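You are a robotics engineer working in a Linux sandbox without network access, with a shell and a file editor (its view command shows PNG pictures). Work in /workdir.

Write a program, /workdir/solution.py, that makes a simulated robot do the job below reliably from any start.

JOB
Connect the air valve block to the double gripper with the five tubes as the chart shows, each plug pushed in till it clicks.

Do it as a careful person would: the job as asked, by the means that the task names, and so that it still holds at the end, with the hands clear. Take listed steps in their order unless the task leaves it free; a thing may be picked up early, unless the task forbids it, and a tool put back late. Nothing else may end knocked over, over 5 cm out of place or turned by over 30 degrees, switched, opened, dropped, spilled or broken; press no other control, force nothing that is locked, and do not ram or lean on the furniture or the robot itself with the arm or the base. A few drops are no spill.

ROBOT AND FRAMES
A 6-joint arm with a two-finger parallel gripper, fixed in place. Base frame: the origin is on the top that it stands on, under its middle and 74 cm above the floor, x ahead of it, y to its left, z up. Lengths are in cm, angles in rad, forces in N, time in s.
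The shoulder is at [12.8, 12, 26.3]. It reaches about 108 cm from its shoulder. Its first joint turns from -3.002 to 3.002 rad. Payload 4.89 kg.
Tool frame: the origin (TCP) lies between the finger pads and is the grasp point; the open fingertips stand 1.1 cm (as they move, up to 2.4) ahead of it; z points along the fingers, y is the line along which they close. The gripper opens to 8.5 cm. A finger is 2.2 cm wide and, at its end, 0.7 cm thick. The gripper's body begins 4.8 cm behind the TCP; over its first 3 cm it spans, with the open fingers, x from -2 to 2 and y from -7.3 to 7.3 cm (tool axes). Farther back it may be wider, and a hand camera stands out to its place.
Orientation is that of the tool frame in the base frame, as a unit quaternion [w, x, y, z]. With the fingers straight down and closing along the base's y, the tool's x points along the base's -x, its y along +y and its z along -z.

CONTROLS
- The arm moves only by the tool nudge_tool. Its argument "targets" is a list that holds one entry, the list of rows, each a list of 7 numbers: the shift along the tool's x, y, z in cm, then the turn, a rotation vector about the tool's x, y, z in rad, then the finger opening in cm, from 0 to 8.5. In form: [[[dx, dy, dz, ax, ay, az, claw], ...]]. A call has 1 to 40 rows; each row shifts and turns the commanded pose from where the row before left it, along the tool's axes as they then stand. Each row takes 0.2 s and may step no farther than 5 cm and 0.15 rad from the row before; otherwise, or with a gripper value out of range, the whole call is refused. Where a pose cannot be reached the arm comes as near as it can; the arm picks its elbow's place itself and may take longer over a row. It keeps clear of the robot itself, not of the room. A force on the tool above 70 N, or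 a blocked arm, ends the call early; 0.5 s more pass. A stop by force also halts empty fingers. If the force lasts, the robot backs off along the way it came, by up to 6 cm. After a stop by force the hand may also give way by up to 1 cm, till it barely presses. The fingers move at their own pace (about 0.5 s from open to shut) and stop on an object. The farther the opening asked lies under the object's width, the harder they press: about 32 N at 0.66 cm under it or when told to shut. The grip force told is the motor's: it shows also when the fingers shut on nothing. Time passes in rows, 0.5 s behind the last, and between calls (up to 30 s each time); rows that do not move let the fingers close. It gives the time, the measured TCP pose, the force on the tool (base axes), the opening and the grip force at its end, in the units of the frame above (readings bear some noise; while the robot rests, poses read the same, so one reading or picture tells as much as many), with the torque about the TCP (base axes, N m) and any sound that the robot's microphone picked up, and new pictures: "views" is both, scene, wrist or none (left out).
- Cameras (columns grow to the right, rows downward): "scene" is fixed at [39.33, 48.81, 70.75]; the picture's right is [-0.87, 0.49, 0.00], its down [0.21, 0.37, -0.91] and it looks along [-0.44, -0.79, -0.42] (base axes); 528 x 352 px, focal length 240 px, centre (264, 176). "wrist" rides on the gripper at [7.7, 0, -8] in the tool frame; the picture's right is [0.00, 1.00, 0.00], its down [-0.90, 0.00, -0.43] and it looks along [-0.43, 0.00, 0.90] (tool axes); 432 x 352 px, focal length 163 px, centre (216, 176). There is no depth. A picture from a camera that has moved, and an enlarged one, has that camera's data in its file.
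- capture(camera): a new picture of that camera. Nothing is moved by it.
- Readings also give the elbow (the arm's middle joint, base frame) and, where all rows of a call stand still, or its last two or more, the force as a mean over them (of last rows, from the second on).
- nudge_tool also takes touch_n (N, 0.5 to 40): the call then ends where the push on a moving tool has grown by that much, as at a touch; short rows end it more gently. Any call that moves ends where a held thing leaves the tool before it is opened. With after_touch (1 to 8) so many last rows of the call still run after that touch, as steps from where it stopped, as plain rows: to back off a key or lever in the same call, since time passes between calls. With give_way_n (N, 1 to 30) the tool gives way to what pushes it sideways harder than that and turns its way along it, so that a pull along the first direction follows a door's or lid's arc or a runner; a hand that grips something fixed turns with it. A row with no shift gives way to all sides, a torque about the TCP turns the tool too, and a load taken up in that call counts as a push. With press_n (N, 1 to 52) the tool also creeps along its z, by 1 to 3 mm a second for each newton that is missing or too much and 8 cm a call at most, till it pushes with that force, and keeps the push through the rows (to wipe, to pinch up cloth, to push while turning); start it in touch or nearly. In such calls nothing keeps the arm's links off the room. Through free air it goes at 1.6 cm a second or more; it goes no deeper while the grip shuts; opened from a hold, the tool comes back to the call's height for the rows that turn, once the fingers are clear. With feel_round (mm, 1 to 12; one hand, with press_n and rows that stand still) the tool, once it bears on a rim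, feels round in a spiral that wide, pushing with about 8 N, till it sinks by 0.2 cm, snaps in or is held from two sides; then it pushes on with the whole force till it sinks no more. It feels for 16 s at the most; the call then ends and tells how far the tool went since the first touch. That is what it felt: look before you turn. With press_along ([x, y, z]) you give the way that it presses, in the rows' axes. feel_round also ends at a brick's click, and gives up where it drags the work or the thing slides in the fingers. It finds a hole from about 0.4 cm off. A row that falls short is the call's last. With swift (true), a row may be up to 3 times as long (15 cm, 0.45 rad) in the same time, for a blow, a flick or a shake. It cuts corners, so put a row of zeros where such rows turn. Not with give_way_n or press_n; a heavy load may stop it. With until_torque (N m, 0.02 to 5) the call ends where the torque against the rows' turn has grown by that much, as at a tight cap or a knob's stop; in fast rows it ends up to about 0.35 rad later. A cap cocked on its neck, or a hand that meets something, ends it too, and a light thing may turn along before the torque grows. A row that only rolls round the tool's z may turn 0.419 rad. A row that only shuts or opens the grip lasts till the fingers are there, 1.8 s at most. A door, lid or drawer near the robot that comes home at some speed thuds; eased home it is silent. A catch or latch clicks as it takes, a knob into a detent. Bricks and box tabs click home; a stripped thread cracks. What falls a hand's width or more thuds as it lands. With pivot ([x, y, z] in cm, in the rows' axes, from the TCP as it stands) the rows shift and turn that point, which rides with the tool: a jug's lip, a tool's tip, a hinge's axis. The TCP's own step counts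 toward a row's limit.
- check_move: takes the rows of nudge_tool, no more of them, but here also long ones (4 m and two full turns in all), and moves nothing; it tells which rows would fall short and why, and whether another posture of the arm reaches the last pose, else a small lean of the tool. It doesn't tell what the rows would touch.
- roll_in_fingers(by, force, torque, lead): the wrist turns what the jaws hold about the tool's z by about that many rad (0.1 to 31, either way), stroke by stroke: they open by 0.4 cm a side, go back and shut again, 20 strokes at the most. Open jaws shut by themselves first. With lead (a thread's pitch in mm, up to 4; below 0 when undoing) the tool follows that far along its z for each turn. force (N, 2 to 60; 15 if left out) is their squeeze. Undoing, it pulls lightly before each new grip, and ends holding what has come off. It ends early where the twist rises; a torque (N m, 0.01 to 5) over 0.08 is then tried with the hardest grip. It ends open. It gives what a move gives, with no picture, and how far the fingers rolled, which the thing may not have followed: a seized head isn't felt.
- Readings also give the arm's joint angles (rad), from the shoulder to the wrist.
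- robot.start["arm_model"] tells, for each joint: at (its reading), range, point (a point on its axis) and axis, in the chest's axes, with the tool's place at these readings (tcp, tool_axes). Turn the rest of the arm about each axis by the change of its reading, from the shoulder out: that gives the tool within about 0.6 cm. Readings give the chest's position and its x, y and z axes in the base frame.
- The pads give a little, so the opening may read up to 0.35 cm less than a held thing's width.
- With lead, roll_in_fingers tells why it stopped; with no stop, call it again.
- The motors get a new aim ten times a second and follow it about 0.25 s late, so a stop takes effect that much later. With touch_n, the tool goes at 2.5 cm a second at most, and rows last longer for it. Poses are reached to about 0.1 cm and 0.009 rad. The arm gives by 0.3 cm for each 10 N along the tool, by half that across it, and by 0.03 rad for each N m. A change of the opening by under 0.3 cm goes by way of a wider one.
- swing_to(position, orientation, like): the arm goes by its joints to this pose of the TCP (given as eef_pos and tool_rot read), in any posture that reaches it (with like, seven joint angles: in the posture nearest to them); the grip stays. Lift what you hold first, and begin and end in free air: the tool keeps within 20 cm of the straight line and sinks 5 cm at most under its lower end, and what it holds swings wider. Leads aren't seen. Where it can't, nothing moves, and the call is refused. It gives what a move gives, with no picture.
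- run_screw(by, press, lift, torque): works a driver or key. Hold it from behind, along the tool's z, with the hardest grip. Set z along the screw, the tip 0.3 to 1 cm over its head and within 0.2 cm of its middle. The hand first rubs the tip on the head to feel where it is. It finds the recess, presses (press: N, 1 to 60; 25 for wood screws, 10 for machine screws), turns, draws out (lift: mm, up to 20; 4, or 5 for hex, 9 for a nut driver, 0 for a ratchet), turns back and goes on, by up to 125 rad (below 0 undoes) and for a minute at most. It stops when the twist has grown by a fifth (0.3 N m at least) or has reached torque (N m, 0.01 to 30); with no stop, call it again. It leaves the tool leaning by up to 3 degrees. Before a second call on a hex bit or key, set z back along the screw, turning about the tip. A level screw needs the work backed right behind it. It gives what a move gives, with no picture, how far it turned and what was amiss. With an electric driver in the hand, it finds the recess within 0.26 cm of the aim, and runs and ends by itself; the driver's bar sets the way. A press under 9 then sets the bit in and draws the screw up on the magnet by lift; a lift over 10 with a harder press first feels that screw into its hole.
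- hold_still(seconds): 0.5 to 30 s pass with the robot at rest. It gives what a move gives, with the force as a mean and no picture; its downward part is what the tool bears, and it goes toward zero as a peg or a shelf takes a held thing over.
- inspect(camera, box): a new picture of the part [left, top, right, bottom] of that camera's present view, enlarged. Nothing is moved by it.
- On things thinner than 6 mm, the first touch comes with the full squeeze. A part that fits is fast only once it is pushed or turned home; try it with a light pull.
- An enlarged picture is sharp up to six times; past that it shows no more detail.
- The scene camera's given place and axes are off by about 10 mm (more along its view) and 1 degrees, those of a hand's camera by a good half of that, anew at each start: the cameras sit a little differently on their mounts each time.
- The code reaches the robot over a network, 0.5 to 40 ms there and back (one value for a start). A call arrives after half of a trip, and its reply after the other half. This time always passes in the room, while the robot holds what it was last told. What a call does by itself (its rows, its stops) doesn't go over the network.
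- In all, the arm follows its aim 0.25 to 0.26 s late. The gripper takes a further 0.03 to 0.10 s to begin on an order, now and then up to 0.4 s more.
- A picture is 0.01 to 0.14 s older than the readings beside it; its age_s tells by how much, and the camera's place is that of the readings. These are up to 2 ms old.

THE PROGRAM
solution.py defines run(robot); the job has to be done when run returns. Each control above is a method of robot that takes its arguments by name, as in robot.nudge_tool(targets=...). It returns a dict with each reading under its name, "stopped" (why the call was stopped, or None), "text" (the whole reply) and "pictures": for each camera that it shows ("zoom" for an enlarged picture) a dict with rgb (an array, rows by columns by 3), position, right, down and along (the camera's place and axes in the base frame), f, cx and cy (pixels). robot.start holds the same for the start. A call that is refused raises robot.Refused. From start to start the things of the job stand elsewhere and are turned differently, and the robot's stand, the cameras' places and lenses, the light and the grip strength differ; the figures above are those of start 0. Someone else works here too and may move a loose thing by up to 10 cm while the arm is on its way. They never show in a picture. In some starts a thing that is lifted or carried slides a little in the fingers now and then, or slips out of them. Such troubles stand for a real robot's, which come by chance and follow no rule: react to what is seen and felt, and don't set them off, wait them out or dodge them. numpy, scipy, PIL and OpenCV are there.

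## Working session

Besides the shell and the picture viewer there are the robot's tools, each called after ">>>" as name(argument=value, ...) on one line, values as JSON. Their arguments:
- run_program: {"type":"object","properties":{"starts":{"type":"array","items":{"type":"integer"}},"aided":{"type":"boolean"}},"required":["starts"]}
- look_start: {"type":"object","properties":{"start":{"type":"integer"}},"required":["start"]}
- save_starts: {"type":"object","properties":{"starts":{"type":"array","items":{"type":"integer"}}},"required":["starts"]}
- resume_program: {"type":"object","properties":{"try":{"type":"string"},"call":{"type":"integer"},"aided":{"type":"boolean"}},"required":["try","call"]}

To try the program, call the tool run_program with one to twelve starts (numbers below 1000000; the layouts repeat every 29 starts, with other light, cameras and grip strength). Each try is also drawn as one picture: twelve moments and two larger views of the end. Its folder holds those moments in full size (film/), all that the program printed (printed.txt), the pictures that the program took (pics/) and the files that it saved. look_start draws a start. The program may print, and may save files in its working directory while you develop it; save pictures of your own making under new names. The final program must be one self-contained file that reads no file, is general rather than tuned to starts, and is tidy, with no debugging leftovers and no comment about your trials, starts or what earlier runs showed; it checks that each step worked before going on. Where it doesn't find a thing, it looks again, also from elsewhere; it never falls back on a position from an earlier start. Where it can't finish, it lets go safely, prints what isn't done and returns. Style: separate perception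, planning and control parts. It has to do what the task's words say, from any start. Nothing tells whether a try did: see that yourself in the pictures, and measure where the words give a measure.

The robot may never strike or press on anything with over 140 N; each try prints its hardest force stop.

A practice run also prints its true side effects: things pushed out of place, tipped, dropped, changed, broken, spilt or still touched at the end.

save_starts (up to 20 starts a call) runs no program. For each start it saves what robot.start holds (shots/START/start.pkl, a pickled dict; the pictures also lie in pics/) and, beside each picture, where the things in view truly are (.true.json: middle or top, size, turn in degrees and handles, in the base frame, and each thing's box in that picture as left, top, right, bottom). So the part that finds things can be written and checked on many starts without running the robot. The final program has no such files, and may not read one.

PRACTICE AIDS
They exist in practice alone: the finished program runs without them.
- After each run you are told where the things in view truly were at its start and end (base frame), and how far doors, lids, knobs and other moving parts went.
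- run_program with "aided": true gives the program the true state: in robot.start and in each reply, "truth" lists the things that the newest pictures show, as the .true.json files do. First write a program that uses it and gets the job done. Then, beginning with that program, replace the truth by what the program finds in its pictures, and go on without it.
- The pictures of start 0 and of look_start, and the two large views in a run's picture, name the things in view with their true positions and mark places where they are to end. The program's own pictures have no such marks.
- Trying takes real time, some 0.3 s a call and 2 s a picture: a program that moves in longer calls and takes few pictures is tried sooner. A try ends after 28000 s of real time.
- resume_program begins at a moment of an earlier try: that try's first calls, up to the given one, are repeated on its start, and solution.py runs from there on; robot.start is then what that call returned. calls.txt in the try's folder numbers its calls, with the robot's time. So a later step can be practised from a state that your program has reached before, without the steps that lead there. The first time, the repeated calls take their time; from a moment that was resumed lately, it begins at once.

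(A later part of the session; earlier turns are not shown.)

```bash
cd /workdir; cat src/b3_read.py src/c_kin.py src/d_cell.py
```

```text
def frame_from_tubes(survey, base):
    """A guess of where the blocks stand: the tubes lie side by side in front of them.  None if they are not seen."""
    tubes = [survey.tube(colour) for colour in ("red", "green", "yellow")]
    points, bearings = (np.concatenate(part) for part in zip(*tubes))
    colours = np.repeat(np.arange(3), [len(tube[0]) for tube in tubes])
    on_table = survey.inland[survey.cells(points)] > 1.5
    if on_table.sum() < 50:
        return None
    fellows = (np.linalg.norm(points[:, None] - points, axis=2) < 25) & on_table
    kept = fellows[fellows.sum(1).argmax()]
    for _ in range(3):
        frame = Frame(points[kept].mean(0) * [1, 1, 0], np.angle(np.exp(2j * bearings[kept]).sum()) / 2 + np.pi / 2)
        out, along, _ = frame.local(points).T
        kept = on_table & (np.abs(out) < 16) & (np.abs(along) < 45) & (np.abs(np.cos(bearings - frame.angle)) < 0.7)
        if kept.sum() < 50:
            return None
    span = np.percentile(along[kept], (3, 97))
    if span[1] - span[0] < 35 or np.sum(np.bincount(colours[kept]) >= 15) < 2:
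        return None
    centre = frame.point(0, span.mean(), 0)
    angle = bearing(frame.out * np.sign(frame.out @ (centre - base)))
    return Frame(centre - 11 * heading(angle), angle)


def lettering(views, block):
    """The share of ink towards the sides of a block's port labels: words have some there, digits have none."""
    shares = []
    aside, height = np.meshgrid(np.r_[-1.4:-0.7:15j, 0.7:1.4:15j], np.linspace(6.75, 7.45, 10))
    for view, port in itertools.product(views, block.ports()):
        points = port * [1, 1, 0] + aside[..., None] * block.along + height[..., None] * UP
        if view.sees(points).all():
            bright = log_colour(view.sample(points)).mean(2)
            shares.append(np.mean(bright < np.percentile(bright, 90) - 0.3))
    return np.median(shares)


def read_chart(view, work):
    """The colours of the chart's lines from top to bottom, at their left and at their right ends; None if unclear."""
    scale = 12
    slope = np.arange(36, 0, -1 / scale)[:, None]
    grid = work.point(-15 - 0.35 * slope, np.arange(-60, 60, 1 / scale), 0.94 * slope)
    rgb = view.sample(grid)
    paper = cv2.medianBlur(cv2.dilate(rgb, np.ones((scale, scale))).astype(np.uint8), 4 * scale + 1)
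    redder, yellower, brighter = np.moveaxis(tints(log_colour(rgb)) - tints(log_colour(paper)), -1, 0)
    shown = view.sees(grid) & (view.sample(grid, view.unhidden([])) > 0.99)
    masks = {"red": (redder > 0.55) & (yellower < 0.3), "green": (redder < -0.4) & (yellower > 0.12),
             "blue": (redder < -0.4) & (yellower < -0.2), "yellow": (redder > -0.1) & (yellower > 0.5)}
    masks = {colour: ndimage.binary_opening(mask & shown, iterations=2) for colour, mask in masks.items()}
    together = np.min([ndimage.uniform_filter(mask.astype(np.float32), 14 * scale) for mask in masks.values()], axis=0)
    if together.max() < 0.005:
        return None
    middle, ends = np.argwhere(together > 0.9 * together.max()).mean(0), []
    for mask in masks.values():
        cells = np.argwhere(mask)
        cells = cells[(np.abs(cells - middle) < np.array([12, 9]) * scale).all(1)]
        left, right = np.percentile(cells[:, 1], (22, 78))
        ends.append([np.median(cells[cells[:, 1] <= left], axis=0), np.median(cells[cells[:, 1] >= right], axis=0)])
    stroke = ndimage.grey_opening(-brighter, (scale // 4, scale))
    columns = [order_with_black(dict(zip(masks, places)), stroke) for places in zip(*ends)]
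    return None if None in columns else columns


def order_with_black(places, stroke):
    """Puts four coloured line ends in order, with black in the free row that shows a dark stroke; None if unclear."""
    order = sorted(places, key=lambda colour: places[colour][0])
    cells, darkness = np.array([places[colour] for colour in order]), np.zeros(5)
    for gap in range(5):
        rows = np.delete(np.arange(5), gap)
        step, first = np.polyfit(rows, cells, 1)
        if np.abs(first[0] + rows * step[0] - cells[:, 0]).max() < 0.15 * step[0]:
            spots = first + np.outer(gap + np.linspace(-0.3, 0.3, 13), step)
            darkness[gap] = ndimage.map_coordinates(stroke, spots.T, order=1).max()
    gap = darkness.argmax()
    return order[:gap] + ["black"] + order[gap:] if darkness[gap] > np.sort(darkness)[-2] + 0.4 else None


# ----------------------------------------------------------------------------- planning

class Kinematics:
    """Closed-form joint angles and link places of the arm, elbow up."""

    def __init__(self, start):
        model = start["arm_model"]
        chest, axes = np.array(start["chest position"]), np.array(start["chest axes"])
        points = chest + np.array(model["point"]) @ axes
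        across = np.array(model["axis"][1]) @ axes
        forward = np.cross(across, UP)
        self.base = points[0]
        _, shoulder, _, elbow, knuckle, wrist, _ = (points - self.base) @ np.column_stack([forward, across, UP])
        self.sides = shoulder[1], elbow[1], wrist[1]
        self.upper = np.linalg.norm(elbow[::2])
        self.fore = np.linalg.norm((knuckle - elbow)[::2])
        bend = np.array(model["axis"][5]) @ axes
        tool_z = np.array(model["tool_axes"][2]) @ axes
        tcp = chest + np.array(model["tcp"]) @ axes
        self.hand = (tcp - points[5]) @ tool_z
        self.wrist = abs((tcp - points[5]) @ bend)
        self.limits = np.array(model["range"])[[0, 1, 3, 4, 5, 6]]

    def solve(self, poses):
        """For an array of poses: joint angles, slack to the nearest limit, and spheres round the links."""
        axes = tool_axes(poses)
        tool_x, tool_z = axes[:, :, 0], axes[:, :, 2]
        centre = poses[:, :3] - self.hand * tool_z - self.base
        radius = np.hypot(centre[:, 0], centre[:, 1])
        swing = np.arctan2(centre[:, 1], centre[:, 0]) - np.arcsin(np.minimum(self.sides[2] / radius, 1))
        forward = np.column_stack([np.cos(swing), np.sin(swing), 0 * swing])
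        across = np.cross(UP, forward)
        bend = np.cross(across, tool_z)
        sine = np.linalg.norm(bend, axis=1)
        bend /= sine[:, None]
        knuckle = centre + self.wrist * bend
        ahead, height = (knuckle * forward).sum(1), knuckle[:, 2]
        span = np.hypot(ahead, height)
        fold = np.arccos(np.clip((span ** 2 - self.upper ** 2 - self.fore ** 2) / (2 * self.upper * self.fore), -1, 1))
        lift = np.arctan2(ahead, height) - np.arctan2(self.fore * np.sin(fold), self.upper + self.fore * np.cos(fold))
        pitch = lift + fold - np.arctan2(-(bend * forward).sum(1), -bend[:, 2]) + np.pi / 2
        joints = np.column_stack([
            swing, lift, fold, wrap(pitch - np.pi / 2) + np.pi / 2, np.arctan2(sine, (across * tool_z).sum(1)),
            np.arctan2((np.cross(bend, tool_x) * tool_z).sum(1), (bend * tool_x).sum(1))])
        slack = np.minimum(joints - self.limits[:, 0], self.limits[:, 1] - joints).min(1)
        slack = np.min([slack, fold - 0.2, 2.75 - fold, sine - 0.3, (radius - self.sides[2] - 3) / 10], axis=0)

        elbow = self.upper * (np.sin(lift)[:, None] * forward + np.cos(lift)[:, None] * UP)
        near = knuckle + (self.sides[1] - self.sides[2]) * across
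        links = [(self.sides[0] * across, elbow + self.sides[0] * across, 6.0, 7),
                 (elbow + self.sides[1] * across, near, 4.3, 10),
                 (near - 1.5 * across, knuckle, 4.3, 4),
                 (knuckle + 1.5 * bend, centre, 4.3, 4),
                 (centre - 1.5 * tool_z, centre + 10 * tool_z, 4.4, 4)]
        centres = [a + share * (b - a) for a, b, _, count in links for share in np.linspace(0, 1, count)]
        radii = [size for _, _, size, count in links for _ in range(count)]
        return joints, slack, np.stack(centres, 1) + self.base, np.array(radii)

    def unwind(self, poses):
        """The same pose or poses, with the yaw on the turn that the last joint can reach."""
        poses = np.array(poses, float)
        rows = poses.reshape(-1, 6)
        joints = self.solve(rows)[0]
        rows[:, 3] += 2 * np.pi * np.round((joints[:, 0] - joints[:, 5] - rows[:, 3]) / (2 * np.pi))
        return poses


def hand_spheres(opening):
    """Rows of (x, y, z, radius) in the tool frame that cover the fingers, the gripper and its camera."""
    tip, inner = tip_reach(opening), opening / 2
    knuckle = np.array([5.7 + 0.075 * opening, -6.4 - 0.25 * opening])
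    joint = np.array([inner + 2.5, tip - 5.1])
    finger = [(0.73, inner + 0.37, tip - back, 0.37) for back in (0.37, 1.2, 2.0)]
    finger += [(0.6, inner + 0.9, tip - 2.7, 0.6), (0.65, inner + 1.3, tip - 3.9, 0.7)]
    finger += [(0.6, *(joint + share * (knuckle - joint)), 0.75) for share in (0, 0.33, 0.67, 1)]
    finger += [(1.0, inner * 0.7 + 0.8, -3.4, 1.0)]
    spheres = [(sx * x, sy * y, z, r) for x, y, z, r in finger for sx in (-1, 1) for sy in (-1, 1)]
    spheres += [(0, y, -6.6, 2.0) for y in (-2.3, 0, 2.3)] + [(0, 0, -10.4, 4.0), (0, 0, -13, 4.3)]
    spheres += [(-3.9, 0, -8.2, 1.8), (-3.9, 0, -10.4, 1.8), (8.3, 0, -9.3, 2.5), (5.4, 0, -10.8, 1.6)]
    return np.array(spheres)


class Workcell:
    """What the arm must keep clear of, and routes that do so."""

    def __init__(self, start):
        self.kinematics = Kinematics(start)
        self.stand = Frame(np.array(start["chest position"]) * [1, 1, 0], bearing(start["chest axes"][0]))
        self.boxes, self.hiding = [], []
        self.outward = np.zeros(3)
        self.load = np.zeros((0, 4))
        self.leash = np.zeros(3), np.inf
        camera = start["pictures"]["wrist"]
        w, x, y, z = start["tool_rot"]
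        axes = Rotation.from_quat([x, y, z, w]).as_matrix()
        self.eye_in_tool = (np.array(camera["position"]) - start["eef_pos"]) @ axes
        self.camera_tilt = float(np.arccos(camera["along"] @ axes[:, 2]))

    def set_unexplored(self):
        """Before anything is found, everything up to the chart's height counts as occupied."""
        self.boxes = [(self.stand, (-200, -200, 0), (200, 200, 27))]

    def set_guess(self, work):
        self.boxes = [(work, (-60, -80, 0), (9, 80, 22)), (work, (-60, -80, 0), (-10, 80, 27))]
        self.outward = work.out

    def set_blocks(self, work, blocks, tops):
        """'tops' gives the boxes that stand on each block."""
        self.boxes = [(self.stand, (-16, -21.5, 0), (16, 12.5, 10.2))]
        body = (-BLOCK_DEPTH, -BLOCK_HALF, 0), (0, BLOCK_HALF, BLOCK_HEIGHT)
        foot = (-BLOCK_DEPTH, -BLOCK_HALF - 1.9, 0), (0.2, BLOCK_HALF + 1.9, 0.55)
        self.boxes += [(block, *box) for block, top in zip(blocks, tops) for box in (body, foot, *top)]
        self.hiding = [(frame, np.array(low) - 0.2, np.array(high) + 0.15) for frame, low, high in self.boxes]
        self.boxes += [(work, (-60, -60, 0), (front, 20, height)) for front, height in ((-20, 27), (-16, 20), (-11, 12))]
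        self.outward = work.out

    def set_load(self, held=None, anchor=None, length=np.inf):
        """Takes account of a plug in the hand, and of a tube that ties the hand to an anchor."""
        self.load = np.array([[*held.tip, STEM_RADIUS]]) if held else np.zeros((0, 4))
        self.leash = (np.zeros(3), np.inf) if anchor is None else (anchor, length)

    def is_leashed(self):
        return np.isfinite(self.leash[1])

    def distance(self, points):
        """How far points are from the fixed things on the table."""
        nearest = np.full(points.shape[:-1], np.inf)
        for frame, low, high in self.boxes:
            local = frame.local(points)
            beyond = np.maximum(np.array(low) - local, local - np.array(high))
            nearest = np.minimum(nearest, np.linalg.norm(np.maximum(beyond, 0), axis=-1) + np.minimum(beyond.max(-1), 0))
        return nearest

    def margin(self, poses, opening):
        """For each pose the room (cm) left round the hand and arm; negative where it cannot be taken."""
        poses = np.atleast_2d(poses)
        joints, slack, links, link_radii = self.kinematics.solve(poses)
        spheres = np.concatenate([hand_spheres(opening), self.load])
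        hand = poses[:, None, :3] + np.einsum("nij,kj->nki", tool_axes(poses), spheres[:, :3])
        bulky = spheres[:, 3] > 1.2
        body = np.concatenate([hand[:, bulky], links[:, -8:]], 1)
        body_radii = np.r_[spheres[bulky, 3], link_radii[-8:]]
        column = self.kinematics.base + np.outer([-16, -8, 0], UP)
        trunk = np.concatenate([links[:, :7], np.broadcast_to(column, (len(poses), 3, 3))], 1)
        trunk_radii = np.r_[link_radii[:7], 8.0, 7.0, 7.0]

        def gap(first, first_radii, second, second_radii):
            apart = np.linalg.norm(first[:, :, None] - second[:, None], axis=3)
            return (apart - first_radii[:, None] - second_radii).min((1, 2))

        room = np.min([
            (self.distance(hand) - spheres[:, 3]).min(1),
            (self.distance(links[:, 7:17]) - link_radii[7:17]).min(1) - 2.6,
            (self.distance(links[:, 17:]) - link_radii[17:]).min(1) - 1.0,
            (hand[:, bulky, 2] - spheres[bulky, 3]).min(1),
            (links[..., 2] - link_radii).min(1) - 3.0,
            4 * gap(np.concatenate([body, links[:, 14:21]], 1), np.r_[body_radii, link_radii[14:21]], trunk, trunk_radii) - 3,
            4 * gap(hand[:, bulky], spheres[bulky, 3], links[:, 7:17], link_radii[7:17]) - 1,
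            50 * (slack - 0.035),
            self.leash[1] - np.linalg.norm(poses[:, :3] - self.leash[0], axis=1)], axis=0)
        wound = np.abs(joints[:, 0] - joints[:, 5] - poses[:, 3]) > np.pi / 2
        return np.where(wound, -100.0, room)

    def route(self, start, goal, opening, room=1.0):
        """Via poses from start to goal, the goal included; None if no way is found."""
        ends = self.margin([start, goal], opening)
        if ends[1] < 0:
            return None
        for outward, rise in itertools.product((0, 6, 14), (None, 0, 5, 11, 18, 26)):
            vias = []
            if rise is not None:
                height = max(start[2], goal[2]) + rise
                vias = [shifted(pose, outward * self.outward + (height - pose[2]) * UP) for pose in (start, goal)]
            elif outward:
                continue
            stops = [start, *vias, goal]
            path = np.concatenate([interpolate(a, b, 1.5, 0.08) for a, b in zip(stops, stops[1:])])
            from_ends = np.linalg.norm(path[:, None, :3] - np.array([start[:3], goal[:3]]), axis=2)
            needed = np.maximum(ends - 0.15 + 0.1 * from_ends, np.minimum(ends - 0.15 + 0.3 * from_ends, 0))
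            needed = np.minimum(room, needed.min(1))
            if (self.margin(path, opening) >= needed).all():
                return stops[1:]
        return None

    def view_poses(self, eye, target, facing=None, sides=(1, -1)):
        """Poses that put the camera at 'eye' with the target in the part of its picture above the fingers."""
        toward = target - eye
        facing = bearing(toward) if facing is None else facing
        slant = np.arctan2(toward @ heading(facing), -toward[2])
        for side, above in itertools.product(sides, (0.35, 0.2, 0.5)):
            yaw = facing + (np.pi if side > 0 else 0.0)
            yield self.kinematics.unwind(pose_placing(self.eye_in_tool, eye, yaw, self.camera_tilt + side * slant - above))
```

```bash
cd /workdir; cat dev/trace.py dev/brief.py dev/steps.py dev/common.py; ls runs/021_start35 runs/021_start35/film
```

```text
# ---- development tracing
import functools,pickle,time,traceback
np.set_printoptions(precision=2,suppress=True,linewidth=200)
G={'calls':0,'pics':0}
_print=print;_log=open('trace.txt','w')
def print(*a,**k): k.pop('flush',0);_print(*a,**k,file=_log,flush=True)
Job.MOST_STEPS=30
def _fmt(v):
    w=G.get('work')
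    if isinstance(v,End): return '%s%d'%(v.colour,v.name.endswith('gripper'))+(' @%s %.2f'%(w.local(v.plug.centre)[:2],wrap(bearing(v.plug.axis)-w.angle)) if v.plug and not v.seated else '')
    if isinstance(v,Grip): return 'G(%d %.2f %.1f %.2f %.1f)'%(v.side,v.rake,v.roll,v.depth,v.opening)
    if isinstance(v,np.ndarray) and v.shape==(6,) and w: return str(np.r_[w.local(v[:3]),v[3]-w.angle,v[4:]])
    if isinstance(v,(tuple,list)) and len(v)<5: return ' '.join(_fmt(x) for x in v)
    if isinstance(v,(Survey,Plug,View,list)): return ''
    if isinstance(v,Frame): return '%s %.3f'%(v.origin[:2],v.angle)
    if isinstance(v,float): return '%.2f'%v
    return str(v)
def _wrap(cls,name,args=True,state=False):
    f=getattr(cls,name)
    @functools.wraps(f)
    def g(self,*a,**k):
        r=f(self,*a,**k);arm=G['arm']
        print('[%d %.0fs] %s %s -> %s'%(G['calls'],arm.reply['clock'],name,_fmt(a) if args else '',_fmt(r)),('w %.2f F %s'%(arm.width,arm.force@G['work'].axes) if state else ''),flush=True)
        return r
    setattr(cls,name,g)
class _Robot:
    def __init__(s,r): s.r=r;s.start=r.start;s.Refused=r.Refused
    def __getattr__(s,n):
        def f(**k):
            G['calls']+=1;r=getattr(s.r,n)(**k);G['last_reply']=r;G['pics']+=len(r.get('pictures') or {})
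            if n=='nudge_tool':
                h=[l for l in r['text'].splitlines() if l.startswith('heard')]
                if 'out of reach' in r['text']: print('   OUT',[l[:200] for l in r['text'].splitlines() if 'out of reach' in l])
                if r['stopped'] or h: print('     [%d]'%G['calls'],str(r['stopped'])[:90] if r['stopped'] else '',*h)
            return r
        return f
_ai=Arm.__init__
def _ainit(s,*a): _ai(s,*a);G['arm']=s
Arm.__init__=_ainit
_pi=Planner.__init__
def _pinit(s,*a): _pi(s,*a);G['work']=s.work;G['planner']=s
Planner.__init__=_pinit
_si=Survey.__init__
def _sinit(s,views,*a,**k): s.views=list(views);_si(s,s.views,*a,**k)
Survey.__init__=_sinit
_ch=Planner.choose
def _choose(s,survey):
    G['n']=G.get('n',0)+1;st=G['arm'].robot.start
    pickle.dump(dict(pics=[v.picture for v in survey.views],mount=G['arm'].mount,ends=[dict(colour=e.colour,block=(e.block.origin,e.block.angle,e.block.port_height),port=e.port,name=e.name,seated=e.seated,misses=e.misses,turns=e.turns,pinched=e.pinched,failed=e.failed) for e in s.ends],start={k:v for k,v in st.items() if k!='truth'},call=G['calls'],pose=G['arm'].commanded),open('s%02d.pkl'%G['n'],'wb'))
    r=_ch(s,survey);print('== step',G['n'],'[%d %.0fs]'%(G['calls'],G['arm'].reply['clock']),_fmt(r),'| unseen',[_fmt(e) for e in s.ends if not e.seated and not e.plug],flush=True);return r
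Planner.choose=_choose
_pg=Planner.grasp
def _grasp(s,survey,*a):
    r=_pg(s,survey,*a)
    if survey.scale>10: print('   grasp',_fmt(a[0]),_fmt(r))
    return r
Planner.grasp=_grasp
for c,n,a,st in ((Scout,'find_tubes',0,0),(Scout,'measure_blocks',0,0),(Scout,'read_chart',0,0),(Planner,'pinch',0,0),(Planner,'drag_goal',0,0),(Planner,'laying_pose',0,0),(Fitter,'close_on',0,1),(Fitter,'stands_pull',0,1),(Fitter,'push_home',0,1),(Arm,'feel_for_hole',0,1)): _wrap(c,n,a,st)
_gap=Fitter.gap
def _g(s,*a):
    r=_gap(s,*a);t='(%.2f %.0fN)'%(r,s.arm.force@a[0].block.out)
    if G.get('last')!=t: print(t,end='')
    G['last']=t;return r
Fitter.gap=_g
_ph=Fitter.push_home
def _push(s,end,held):
    arm=s.arm;arm.move(docking_pose(held,end,2.5,arm.commanded),step=0.8,rest=2,touch_n=8);p=held.in_base(arm.pose)
    G['last_reply']=None;v=arm.look(p.centre+3.2*np.array(list(itertools.product((-1,1),repeat=3)))*.8)
    T=[t for t in (G['last_reply'].get('truth') or []) if t['name']==end.colour+' tube plug'];t=min(T,key=lambda t:np.linalg.norm(t['centre']-p.centre)) if T else None
    d=t and (np.array(t['centre'])-p.centre-.45*p.axis)@np.column_stack([p.axis,p.across,UP])
    print('   inhand',d,t and t['tilt'],'w %.2f'%arm.width,arm.force@G['work'].axes)
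    pickle.dump(dict(pic=v.picture,mount=arm.mount,held=vars(held),pose=arm.pose,truth=t,d=d),open('h%02d.pkl'%G['n'],'wb'))
    return _ph(s,end,held)
Fitter.push_home=_push
_run=run
def run(robot):
    t=time.time()
    try: _run(_Robot(robot))
    except Exception: _print(traceback.format_exc()[-700:]);print(traceback.format_exc())
    p=G.get('planner');_print('END seated',p and sum(e.seated for e in p.ends),'steps',G.get('n'),'calls',G['calls'],'pics',G['pics'],'clock',G['arm'].reply['clock'],'real %.0f'%(time.time()-t))
import sys,re,glob
for run in sys.argv[1:]:
    print('#####',run)
    t=open(glob.glob(f'/workdir/runs/{run}/**/trace.txt',recursive=True)[0]).read()
    for part in t.split('== step ')[1:]:
        L=part.splitlines();h=re.sub(r' \| unseen \[\]','',L[0]);h=re.sub(r'\[(\d+) \d+s\]',r'[\1]',h);x=[]
        for l in L[1:]:
            if 'Trying again' in l or 'Stopped' in l or 'Not ' in l: x.append('!'+l.split(": ",1)[1].replace("the fingers have ","").replace(" on the way down","")[:50])
            elif 'stopped' in l or 'ended' in l: x.append('{'+re.sub(r'\s+',' ',l)[-200:].replace("the force on the tool changed by as much as was asked","touch").split("; the comm")[0].replace("stopped in ","")[:60]+'}')
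            elif 'inhand' in l and '[' in l:
                d=[float(v) for v in l.split('[')[1].split(']')[0].split()]
                if max(map(abs,d))>.2: x.append('SLID'+l.split('inhand')[1].split('w ')[0])
            elif '   grasp' in l and 'G(' in l and (' 0.0 0.55 2.6' not in l): x.append(re.search(r'G\(.*\)',l).group(0))
            elif 'thud' in l: x.append('THUD')
            elif 'feel_for' in l: x.append('feel')
            elif 'laying_pose' in l or 'drag_goal' in l: x.append('to'+str([round(float(v)) for v in re.findall(r'-?\d+\.\d*',l.split('->')[1])[:2]]))
            elif '] pinch' in l: x.append('at'+str([round(float(v)) for v in re.findall(r'-?\d+\.\d*',l.split('->')[1])[:2]]))
        print(re.sub(r'\s+',' ',h),*x)
from common import *
run=sys.argv[1];ns=[int(a) for a in sys.argv[2:]] or range(1,len(glob.glob(f'/workdir/runs/{run}/**/s[0-9]*.pkl',recursive=True))+1)
ims=[]
for n in ns:
    D=pickle.load(open(glob.glob(f'/workdir/runs/{run}/**/s%02d.pkl'%n,recursive=True)[0],'rb'));E=D['ends']
    B=[Block(*E[i]['block']) for i in (0,1)];B.sort(key=lambda b:b.origin@B[0].along if 0 else b.origin@heading(E[0]['block'][1]+np.pi/2));work=frame_between(*B);im=ortho([View(p,D['mount']) for p in D['pics']],work,7 if len(ns)>4 else 13)
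    cv2.putText(im,str(n),(5,20),0,.7,(255,0,255),2);ims.append(im)
tile(ims,2 if len(ns)>4 else 1)
import sys,pickle,time,glob;sys.path.insert(0,'/workdir/dev')
from lib import *
from PIL import Image
np.set_printoptions(precision=2,suppress=True,linewidth=200)
def load(k):
    D=pickle.load(open(f'/workdir/data/{k}.pkl','rb'))
    blocks=[Block(*b) for b in D['blocks']]
    work=Frame((blocks[0].origin+blocks[1].origin)/2,bearing(blocks[1].origin-blocks[0].origin)-np.pi/2)
    return D,blocks,work
def tile(ims,cols,out='/workdir/dev/o.png'):
    ims=[np.clip(i,0,255).astype(np.uint8) for i in ims]
    ims=[np.stack([i]*3,-1) if i.ndim==2 else i for i in ims]
    h=max(i.shape[0] for i in ims);w=max(i.shape[1] for i in ims)
    S=np.zeros((h*((len(ims)+cols-1)//cols),w*cols,3),np.uint8)
    for k,i in enumerate(ims): S[k//cols*h:k//cols*h+i.shape[0],k%cols*w:k%cols*w+i.shape[1]]=i
    Image.fromarray(S).save(out)
def draw(view,plug,im=None,col=(0,255,255)):
    im=view.rgb.copy() if im is None else im
    F=plug_axes(plug.centre,plug.axis,view.eye);P,_=plug_outline(F@(view.eye-plug.centre))
    for u in view.pixel(plug.centre+P@F): cv2.circle(im,tuple(int(q) for q in np.round((u-.5)*4)),4,col,-1,shift=2)
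    return im
def loadpic(f):
    import json
    j=json.load(open(f.replace('.png','.json')));j['rgb']=np.array(Image.open(f).convert('RGB'));return j
def drawbox(v,im,frame,low,high,col=(255,0,255)):
    C=np.array(list(itertools.product(*zip(low,high))),float)
    for a,b in itertools.combinations(C,2):
        if (a!=b).sum()==1:
            P=frame.point(*(a+np.linspace(0,1,20)[:,None]*(b-a)).T);P=P[(P-v.eye)@v.axes[:,2]>1]
            if len(P)>1: cv2.polylines(im,[np.clip(v.pixel(P),-3000,3000).astype(np.int32)],False,col,1)
def why(cell,pose,opening):
    poses=np.atleast_2d(pose);j,slack,links,lr=cell.kinematics.solve(poses);sp=hand_spheres(opening)
    hand=poses[:,None,:3]+np.einsum("nij,kj->nki",tool_axes(poses),sp[:,:3])
    h=(cell.distance(hand)-sp[:,3])[0];l=(cell.distance(links[:,7:])-lr[7:])[0]-1-1.6*(np.arange(7,29)<17)
    return 'margin %.2f hand %.2f@%s link %.2f@%d slack %.2f q %s'%(cell.margin(pose,opening)[0],h.min(),sp[h.argmin()],l.min(),l.argmin()+7,slack[0],j[0])
def setup(k):
    D,blocks,work=load(k);cell=Workcell(D['start']);cell.set_blocks(work,blocks,[VALVES,DOUBLE_GRIPPER]);return D,blocks,work,cell
CHART={'blue':(0,1),'red':(1,0),'green':(2,4),'yellow':(3,2),'black':(4,3)}
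def mkends(blocks):
    ends=[]
    for c,ns in CHART.items():
        pair=[End(c,b,b.ports()[n],f'{c}{k}') for k,(b,n) in enumerate(zip(blocks,ns))];pair[0].other,pair[1].other=pair[1],pair[0];ends+=pair
    return ends
PAL=dict(red=(255,0,0),green=(0,200,0),blue=(0,80,255),yellow=(255,255,0),black=(0,0,0))
def paint(S):
    M=np.where(S.seen[...,None],np.where(S.inland[...,None]>0,200,140),100)*np.ones(3)
    for c in COLOURS: M=M+(np.array(PAL[c])-M)*S.shares[c][...,None]
    return M.astype(np.uint8).copy()
def arrow(M,S,a,b,col=(255,0,255),w=2):
    r,q=S.cells(np.array([a,b]));cv2.arrowedLine(M,(q[0],r[0]),(q[1],r[1]),col,w)

def step(run,n):
    D=pickle.load(open(glob.glob(f'/workdir/runs/{run}/**/s%02d.pkl'%n,recursive=True)[0],'rb'));E=D['ends']
    blocks=[Block(*E[0]['block']),Block(*E[1]['block'])];work=frame_between(*blocks);cell=Workcell(D['start']);cell.set_blocks(work,blocks,[VALVES,DOUBLE_GRIPPER])
    ends=[End(e['colour'],blocks[i%2],e['port'],e['name'],seated=e['seated'],misses=e['misses'],turns=e['turns'],pinched=e['pinched'],failed=e.get('failed',[])) for i,e in enumerate(E)]
    for i,e in enumerate(ends): e.other=ends[i^1]
    V=[View(p,D['mount']) for p in D['pics']];S=Survey(V,work,(-6,27),(-54,54),cell.hiding);P=Planner(cell,work,ends)
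    return D,V,S,P
def ortho(V,work,sc=7,outs=(-6,30)):
    g=work.point(*np.meshgrid(np.arange(*outs,1/sc),np.arange(-54,54,1/sc),indexing='ij'),.4);im=np.zeros((*g.shape[:2],3));near=np.full(g.shape[:2],1e9)
    for v in V:
        d=np.where(v.sees(g)&(v.sample(g,v.unhidden([]))>.99),np.linalg.norm(g-v.eye,axis=2),1e10);b=d<near;im[b]=v.sample(g)[b];near[b]=d[b]
    return im.astype(np.uint8)
runs/021_start35:
calls.txt
film
film.png
h06.pkl
h07.pkl
h08.pkl
pics
printed.txt
s01.pkl
s02.pkl
s03.pkl
s04.pkl
s05.pkl
s06.pkl
s07.pkl
s08.pkl
solution.py
trace.txt

runs/021_start35/film:
00_0s.png
01_34s.png
02_75s.png
03_108s.png
04_134s.png
05_161s.png
06_203s.png
07_250s.png
08_296s.png
09_372s.png
10_440s.png
11_492s.png
```

```bash
cd /workdir; tail -22 runs/021_start35/trace.txt; tail -5 runs/021_start35/calls.txt | cut -c1-400; python3 dev/brief.py 021_start30 021_start12 021_start43
```

```text
== step 6 [138 317s] yellow0 @[ 10.51 -23.68] -1.57 connect | unseen []
   grasp yellow0 @[ 10.53 -23.75] -1.50 G(-1 0.25 0.0 0.55 2.6) [ 10.47 -22.99   2.74  -1.5   -0.25   0.  ]
[147 340s] close_on  -> None w 1.38 F [ 0.11 -0.13 -0.26]
   inhand [-0.04  0.01  0.  ] 90 w 1.38 [-0.05  0.16  0.23]
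(-0.74 3N)(-0.83 6N)(-0.95 9N)     [157]  heard: snap
(-1.28 9N)(-1.28 -5N)(-1.27 -6N)(-1.28 -8N)[161 361s] stands_pull  -> True w 1.38 F [-3.2 -0.9  4.3]
[161 361s] push_home  -> True w 1.38 F [-3.2 -0.9  4.3]
== step 7 [169 375s] black0 @[  5.1  -24.52] -1.92 connect | unseen []
   grasp black0 @[  5.22 -24.19] -1.94 G(-1 0.25 0.0 0.55 2.6) [  5.49 -23.47   2.74  -1.94  -0.25   0.  ]
[177 397s] close_on  -> None w 1.35 F [-0.04  0.14  0.32]
   inhand [-0.06  0.06  0.01] 90 w 1.35 [-0.21  0.14 -0.11]
(-0.76 3N)(-0.93 8N)(-1.07 11N)     [187]  heard: snap
(-1.41 9N)(-1.41 -5N)(-1.39 -9N)[191 417s] stands_pull  -> True w 1.35 F [-3.   2.5 -0.6]
[191 417s] push_home  -> True w 1.35 F [-3.   2.5 -0.6]
== step 8 [199 431s] red0 @[ 15.76 -27.79] -1.57 connect | unseen []
   grasp red0 @[ 15.74 -27.66] -1.54 G(-1 0.25 0.0 0.55 2.6) [ 15.72 -26.9    2.74  -1.54  -0.25   0.  ]
[208 453s] close_on  -> None w 1.36 F [-0.01  0.01  0.22]
   inhand [0.   0.02 0.1 ] 90 w 1.36 [ 0.01 -0.07 -0.14]
(-0.72 3N)(-0.85 5N)(-0.94 8N)(-1.06 11N)     [221]  heard: snap
(-1.43 9N)(-1.44 1N)(-1.43 -6N)(-1.43 -8N)[225 478s] stands_pull  -> True w 1.36 F [-6.1  2.7  2. ]
[225 478s] push_home  -> True w 1.36 F [-6.1  2.7  2. ]
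Stopped: a move was cut short: out of reach.
228 483.1 s nudge_tool
229 483.1 s inspect
230 488.9 s nudge_tool
231 488.9 s inspect
232 491.8 s nudge_tool
##### 021_start30
1 [36] yellow0 @[ 4.46 -17.73] -1.92 move G(-1 0.20 -0.3 0.26 2.0) to[10, -26]
2 [57] yellow1 @[ 9.52 33.39] 1.57 move | unseen ['green0'] to[11, 39]
3 [77] yellow0 @[ 9.62 -20.1 ] -1.57 connect | unseen ['green0']
4 [107] green1 @[14.67 34.78] 1.40 move | unseen ['green0'] G(-1 0.00 0.0 0.55 2.0) to[17, 43]
5 [128] green0 @[ 3.22 -14.62] -1.92 move G(-1 0.20 -0.2 0.33 2.0) to[10, -26]
6 [148] red0 @[ 14.67 -25.66] -1.57 connect
7 [179] green1 @[15.76 32.94] 1.40 move to[17, 43]
8 [197] green0 @[ 11. -16.19] -1.75 move G(-1 0.00 -0.2 0.33 2.0) to[13, -27] { [208] row 16: touch}
9 [216] green0 @[ 12.59 -27.24] -1.57 connect
10 [250] yellow1 @[11.4 40.08] 1.75 connect G(1 0.62 -0.1 0.40 2.6)
11 [284] blue1 @[12.1 26.5] 1.75 drag at[18, 1] to[9, -14]
12 [305] black1 @[10.71 27.1 ] 1.75 move to[11, 30]
13 [325] black1 @[10.9 30.61] 2.09 move to[9, 28]
14 [346] red1 @[19.03 33.59] 1.40 connect
15 [377] black0 @[ 6.94 -27.69] -1.75 connect G(-1 0.25 0.0 0.55 2.0)
16 [413] blue1 @[18.34 12.99] 1.40 drag at[18, 9] to[18, 23] to[18, 23] { [420] row 6: the force on the tool passed its limit at 100 } !a move was cut short: stopped in row 6: the force  { [422] row 11: touch}
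17 [430] blue0 @[ 20.37 -41.86] -1.05 connect | unseen ['blue1'] !the blue plug does not lie free.
18 [438] green1 @[12.39 32.65] 1.57 connect | unseen ['blue1'] G(1 0.62 -0.1 0.40 2.0)
19 [467] black1 @[ 8.97 34.28] 1.57 move | unseen ['blue1'] to[11, 33]
20 [484] black1 @[10.36 33.78] 1.57 move | unseen ['blue1'] to[12, 33]
21 [502] black1 @[11.95 33.93] 1.40 move | unseen ['blue1'] to[10, 34]
22 [520] blue0 @[ 20.62 -42.01] -0.87 connect | unseen ['blue1'] !the blue plug does not lie free.
23 [528] black1 @[ 9.56 34.68] 1.57 move | unseen ['blue1'] to[12, 36]
24 [546] black1 @[11.2 36.12] 1.57 move | unseen ['blue1'] to[13, 37]
25 [566] blue1 @[18.14 15.74] 1.22 drag at[12, -13] to[7, -20] !met something.
26 [575] blue1 @[18.29 15.74] 1.40 drag at[12, -15] to[7, -22] !met something.
27 [584] blue1 @[18.14 15.74] 1.22 drag at[17, 11] to[18, 22] to[18, 22] { [591] row 5: the force on the tool passed its limit at 89 N} !a move was cut short: stopped in row 5: the force  { [593] row 11: touch}
28 [601] black1 @[10.01 37.65] 1.57 move to[12, 37]
29 [620] black1 @[11.85 37.65] 1.57 move to[11, 36]
30 [642] black1 @[10.51 36.56] 1.57 move to[11, 34]
##### 021_start12
1 [32] yellow0 @[ 9.02 -16.34] -1.05 move G(-1 0.00 -0.2 0.33 2.0) to[14, -27]
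2 [51] red0 @[ 14.47 -18.42] -1.57 connect
3 [83] green1 @[11.1 26.25] 1.92 connect
4 [112] yellow0 @[ 13.38 -26.89] -2.09 connect
5 [143] blue1 @[19.87 30.81] 1.57 move G(1 -0.25 -0.1 0.42 1.7) to[17, 40] { [154] row 16: touch} THUD
6 [162] black0 @[ 4.96 -29.52] -1.57 connect | unseen ['blue0', 'blue1']
7 [196] green0 @[ 10.01 -30.56] -1.57 connect | unseen ['blue0', 'blue1']
8 [231] yellow1 @[14.27 32.69] 1.57 connect | unseen ['blue0', 'blue1']
9 [267] black1 @[ 5.06 33.09] 1.57 connect | unseen ['blue0', 'blue1']
10 [301] red1 @[18.74 34.08] 1.57 connect | unseen ['blue0', 'blue1']
11 [335] blue0 drag | unseen ['blue0', 'blue1'] !the blue tube is not seen.
12 [341] blue1 drag | unseen ['blue0', 'blue1'] !the blue tube is not seen.
13 [347] blue0 drag | unseen ['blue0', 'blue1'] !the blue tube is not seen.
14 [353] blue1 drag | unseen ['blue0', 'blue1'] !the blue tube is not seen.
15 [359] blue0 drag | unseen ['blue0', 'blue1'] !the blue tube is not seen.
16 [365] blue1 drag | unseen ['blue0', 'blue1'] !the blue tube is not seen.
17 [371] blue0 drag | unseen ['blue0', 'blue1'] !the blue tube is not seen.
18 [377] blue1 drag | unseen ['blue0', 'blue1'] !the blue tube is not seen.
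19 [383] blue0 drag | unseen ['blue0', 'blue1'] !the blue tube is not seen.
20 [389] blue1 drag | unseen ['blue0', 'blue1'] !the blue tube is not seen.
21 [395] blue0 drag | unseen ['blue0', 'blue1'] !the blue tube is not seen.
22 [401] blue1 drag | unseen ['blue0', 'blue1'] !the blue tube is not seen.
23 [407] blue0 drag | unseen ['blue0', 'blue1'] !the blue tube is not seen.
24 [413] blue1 drag | unseen ['blue0', 'blue1'] !the blue tube is not seen.
25 [419] blue0 drag | unseen ['blue0', 'blue1'] !the blue tube is not seen.
26 [425] blue1 drag | unseen ['blue0', 'blue1'] !the blue tube is not seen.
27 [431] blue0 drag | unseen ['blue0', 'blue1'] !the blue tube is not seen.
28 [437] blue1 drag | unseen ['blue0', 'blue1'] !the blue tube is not seen.
29 [443] blue0 drag | unseen ['blue0', 'blue1'] !the blue tube is not seen.
30 [449] blue1 drag | unseen ['blue0', 'blue1'] !the blue tube is not seen.
##### 021_start43
1 [32] yellow1 @[ 2.58 35.62] 1.75 move G(1 0.50 -0.1 0.42 2.6) to[10, 35]
2 [52] black1 @[ 2.93 22.14] 1.57 move G(1 0.20 -0.4 0.16 2.0) to[16, 29] { [66] row 16: touch}
3 [74] green1 @[11.3 24.81] 1.75 move G(-1 0.25 0.0 0.55 1.7) to[15, 35]
4 [95] black0 @[ 1.24 -26.5 ] -1.75 move G(-1 -0.20 -0.5 0.07 1.7) to[7, -31] { [109] row 16: touch}
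5 [117] black1 @[15.27 29.03] 1.75 move !the black plug does not lie free.
6 [125] red1 @[19.43 38.69] 1.57 move to[16, 43]
7 [145] blue1 @[17.65 18.47] 1.40 move G(1 0.00 -0.3 0.26 2.0) to[18, 28] { [158] row 16: touch}
8 [166] red0 @[ 15.57 -15.94] -1.75 move G(1 -0.20 -0.4 0.16 2.0) to[16, -29]
9 [186] green0 @[ 16.96 -22.28] -1.40 connect G(-1 0.25 0.0 0.55 2.0)
10 [221] yellow0 @[ 7.73 -22.73] -1.57 connect
11 [255] blue1 @[18.44 28.53] 1.57 drag at[18, 24] to[20, 38] to[20, 38] { [260] row 6: touch}
12 [275] black0 @[ 7.98 -30.76] -1.92 connect
13 [304] blue0 @[ 15.17 -15.22] -1.75 drag at[16, -12] to[14, -20] to[14, -20] { [315] row 12: touch}
14 [323] red1 @[20.03 31.46] 1.40 connect G(1 0.62 -0.1 0.40 2.6)
15 [358] blue0 @[ 13.49 -24.07] -1.75 connect { [375] row 10: touch} {(-0.18 0N) [376] row 3: it sank and bears again, or is held } feel
16 [391] black1 @[18.59 11.5 ] 1.40 move | unseen ['blue1'] G(-1 0.00 0.0 0.55 1.7) { [399] row 6: touch} to[18, 27]
17 [414] black1 @[18. 27.14] 1.57 connect | unseen ['blue1']
18 [446] red0 @[ 16.46 -31.6 ] -1.75 connect | unseen ['blue1']
19 [475] yellow1 @[10.61 34.53] 1.75 connect | unseen ['blue1']
20 [507] green1 @[16.36 33.64] 1.92 connect | unseen ['blue1']
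21 [541] blue1 drag | unseen ['blue1'] at[8, -22] to[6, -38] !met something.
22 [554] blue1 drag | unseen ['blue1'] at[10, -22] to[6, -37] !met something.
23 [567] blue1 drag | unseen ['blue1'] !the blue tube is not seen.
24 [573] blue1 drag | unseen ['blue1'] at[11, -22] to[7, -37] { [577] row 6: touch} { [581] row 1: the held thing left the tool} { [583] row 3: touch} !a move was cut short: stopped in row 3: the force  { [585] row 11: touch}
25 [593] blue1 drag | unseen ['blue1'] at[12, -23] to[7, -36] { [605] row 2: touch} !a move was cut short: stopped in row 2: the force  { [607] row 11: the held thing left the tool}
26 [615] blue1 drag | unseen ['blue1'] at[12, -22] to[7, -36] { [621] row 3: touch} !a move was cut short: stopped in row 3: the force 
27 [631] blue1 drag | unseen ['blue1'] at[14, -22] to[6, -32] { [642] row 5: touch} !a move was cut short: stopped in row 5: the force 
28 [652] blue1 drag | unseen ['blue1'] at[15, -22] to[6, -31] !met something.
29 [665] blue1 drag | unseen ['blue1'] at[20, -22] to[15, -38]
30 [682] blue1 drag | unseen ['blue1'] at[14, -28] to[6, -42] { [691] row 3: touch} !a move was cut short: stopped in row 3: the force 
```

```bash
cd /workdir; python3 dev/steps.py 021_start12 1 2 3 4 5 6
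```

```text
(no output)
```

View /workdir/dev/o.png

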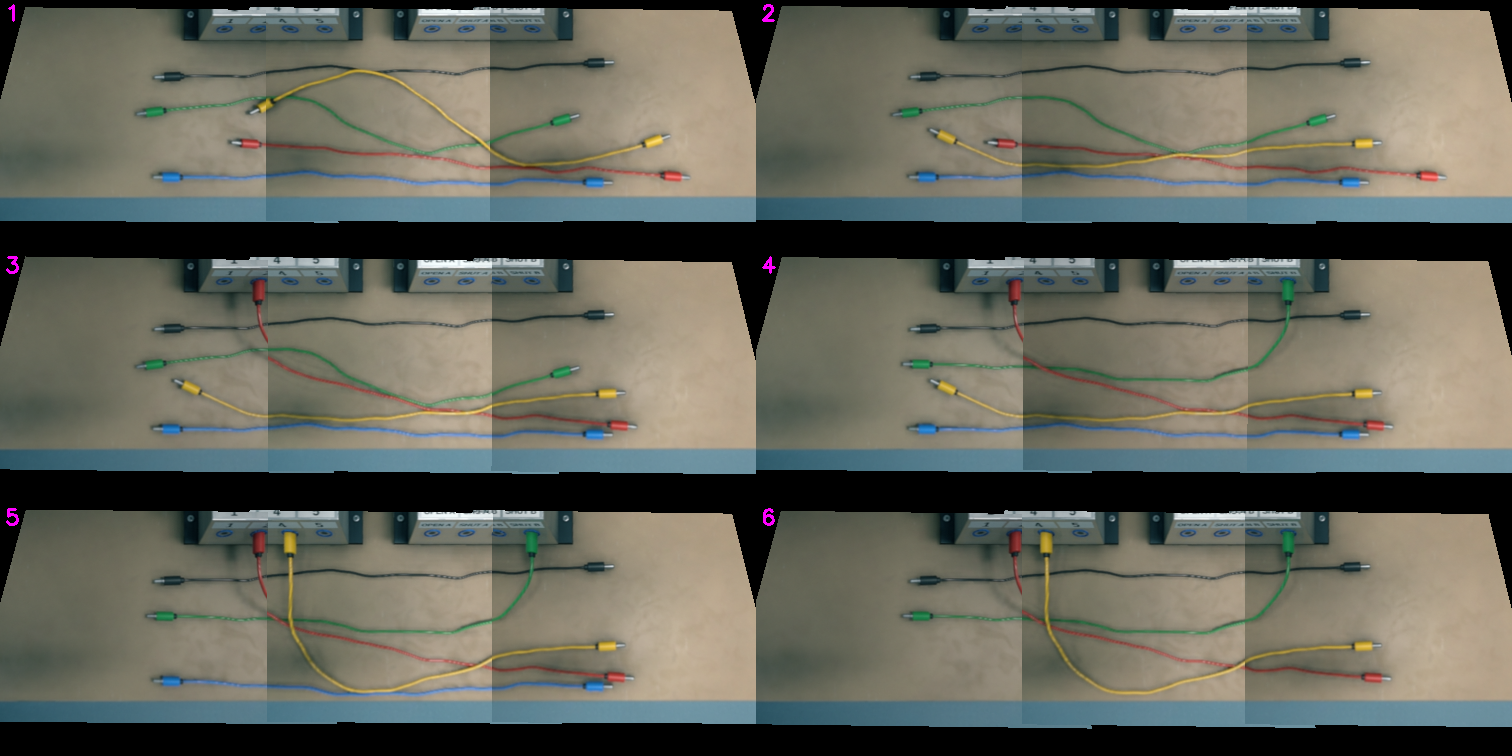

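```bash
cd /workdir; grep -A8 "== step 5 " runs/021_start12/trace.txt; ls runs/021_start12/film; sed -n 140,162p runs/021_start12/calls.txt | tr '\n' ';'; echo; grep -A12 "== step 16 " runs/021_start30/trace.txt; python3 dev/steps.py 021_start30 1 2 4 5 8 11 12 14 16 17 25 28
```

```text
== step 5 [143 293s] blue1 @[19.87 30.81] 1.57 move | unseen []
   grasp blue1 @[20.01 30.93] 1.56 G(1 -0.25 -0.1 0.42 1.7) [20.24 31.81  2.86 -1.59 -0.25 -0.1 ]
[151 311s] close_on  -> None w 1.35 F [-0.75 -1.5   3.8 ]
[151 311s] laying_pose  -> [16.81 39.55  2.87 -0.67 -0.25  0.  ] 
     [154] stopped in row 16: the force on the tool changed by as much as was asked; the commanded po
     [156]  heard: thud, thud
== step 6 [162 330s] black0 @[  4.96 -29.52] -1.57 connect | unseen ['blue0', 'blue1']
   grasp black0 @[  5.   -29.46] -1.54 G(-1 0.25 0.0 0.55 2.6) [  4.98 -28.69   2.74  -1.54  -0.25   0.  ]
[172 350s] close_on  -> None w 1.37 F [-0.03 -0.14  0.12]
00_0s.png
01_43s.png
02_85s.png
03_122s.png
04_165s.png
05_209s.png
06_264s.png
07_327s.png
08_406s.png
09_528s.png
10_653s.png
11_792s.png
140 289.7 s nudge_tool;141 289.8 s inspect;142 292.7 s nudge_tool;143 292.7 s inspect;144 299.0 s nudge_tool;145 299.0 s inspect;146 303.5 s nudge_tool;147 306.8 s nudge_tool;148 307.7 s nudge_tool;149 308.6 s nudge_tool;150 310.4 s nudge_tool;151 311.3 s nudge_tool;152 313.2 s nudge_tool;153 315.6 s nudge_tool;154 319.3 s nudge_tool;155 320.2 s nudge_tool;156 321.9 s nudge_tool;157 324.3 s nudge_tool;158 324.3 s inspect;159 327.2 s nudge_tool;160 327.2 s inspect;161 330.2 s nudge_tool;162 330.2 s inspect;
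== step 16 [413 805s] blue1 @[18.34 12.99] 1.40 drag | unseen []
[413 805s] pinch  -> [18.    8.68  2.63  1.56 -0.15  0.  ] [ 42.57 -40.53   0.2 ] [0.34 4.54 0.  ] 
[413 805s] laying_pose  -> [18.25 22.68  2.63  1.57 -0.15  0.  ] 
[413 805s] drag_goal  -> [18.25 22.68  2.63  1.57 -0.15  0.  ] 
[418 819s] close_on  -> None w 0.38 F [-0.91  0.31  3.52]
     [420] stopped in row 6: the force on the tool passed its limit at 100 N (the readings are from a
Trying again: a move was cut short: stopped in row 6: the force on the tool passed its limit at 100 N (the readings are from after the stop); the commanded pose is now the measured one.
     [422] stopped in row 11: the force on the tool changed by as much as was asked; the commanded po
== step 17 [430 842s] blue0 @[ 20.37 -41.86] -1.05 connect | unseen ['blue1']
   grasp blue0 @[ 20.65 -41.93] -0.97 None
   grasp blue0 @[ 20.65 -41.93] -0.97 None
Trying again: the blue plug does not lie free.
== step 18 [438 866s] green1 @[12.39 32.65] 1.57 connect | unseen ['blue1']
```

View /workdir/dev/o.png

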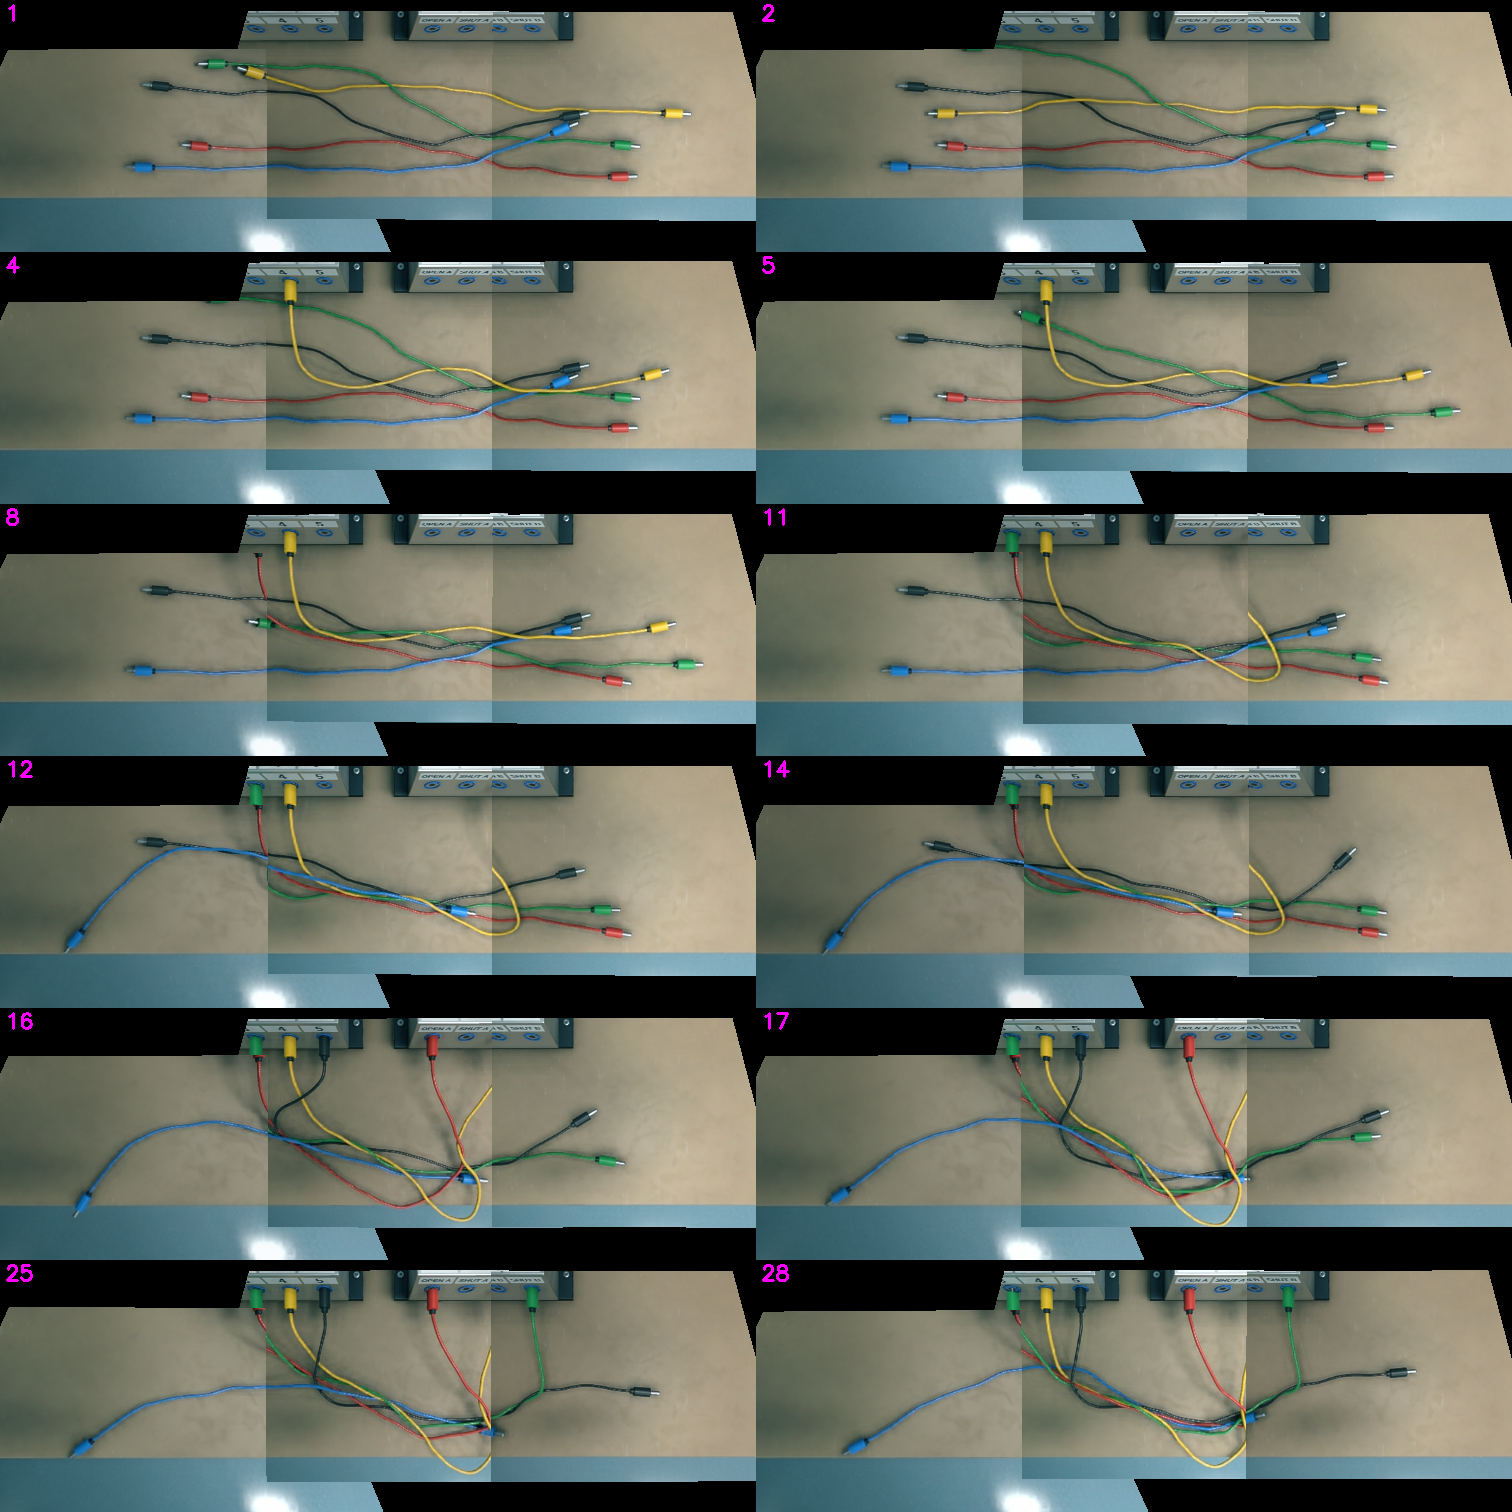

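```bash
cd /workdir; python3 dev/steps.py 021_start43 1 2 3 5 7 8 11 13 15 16 21 30
```

```text
(no output)
```

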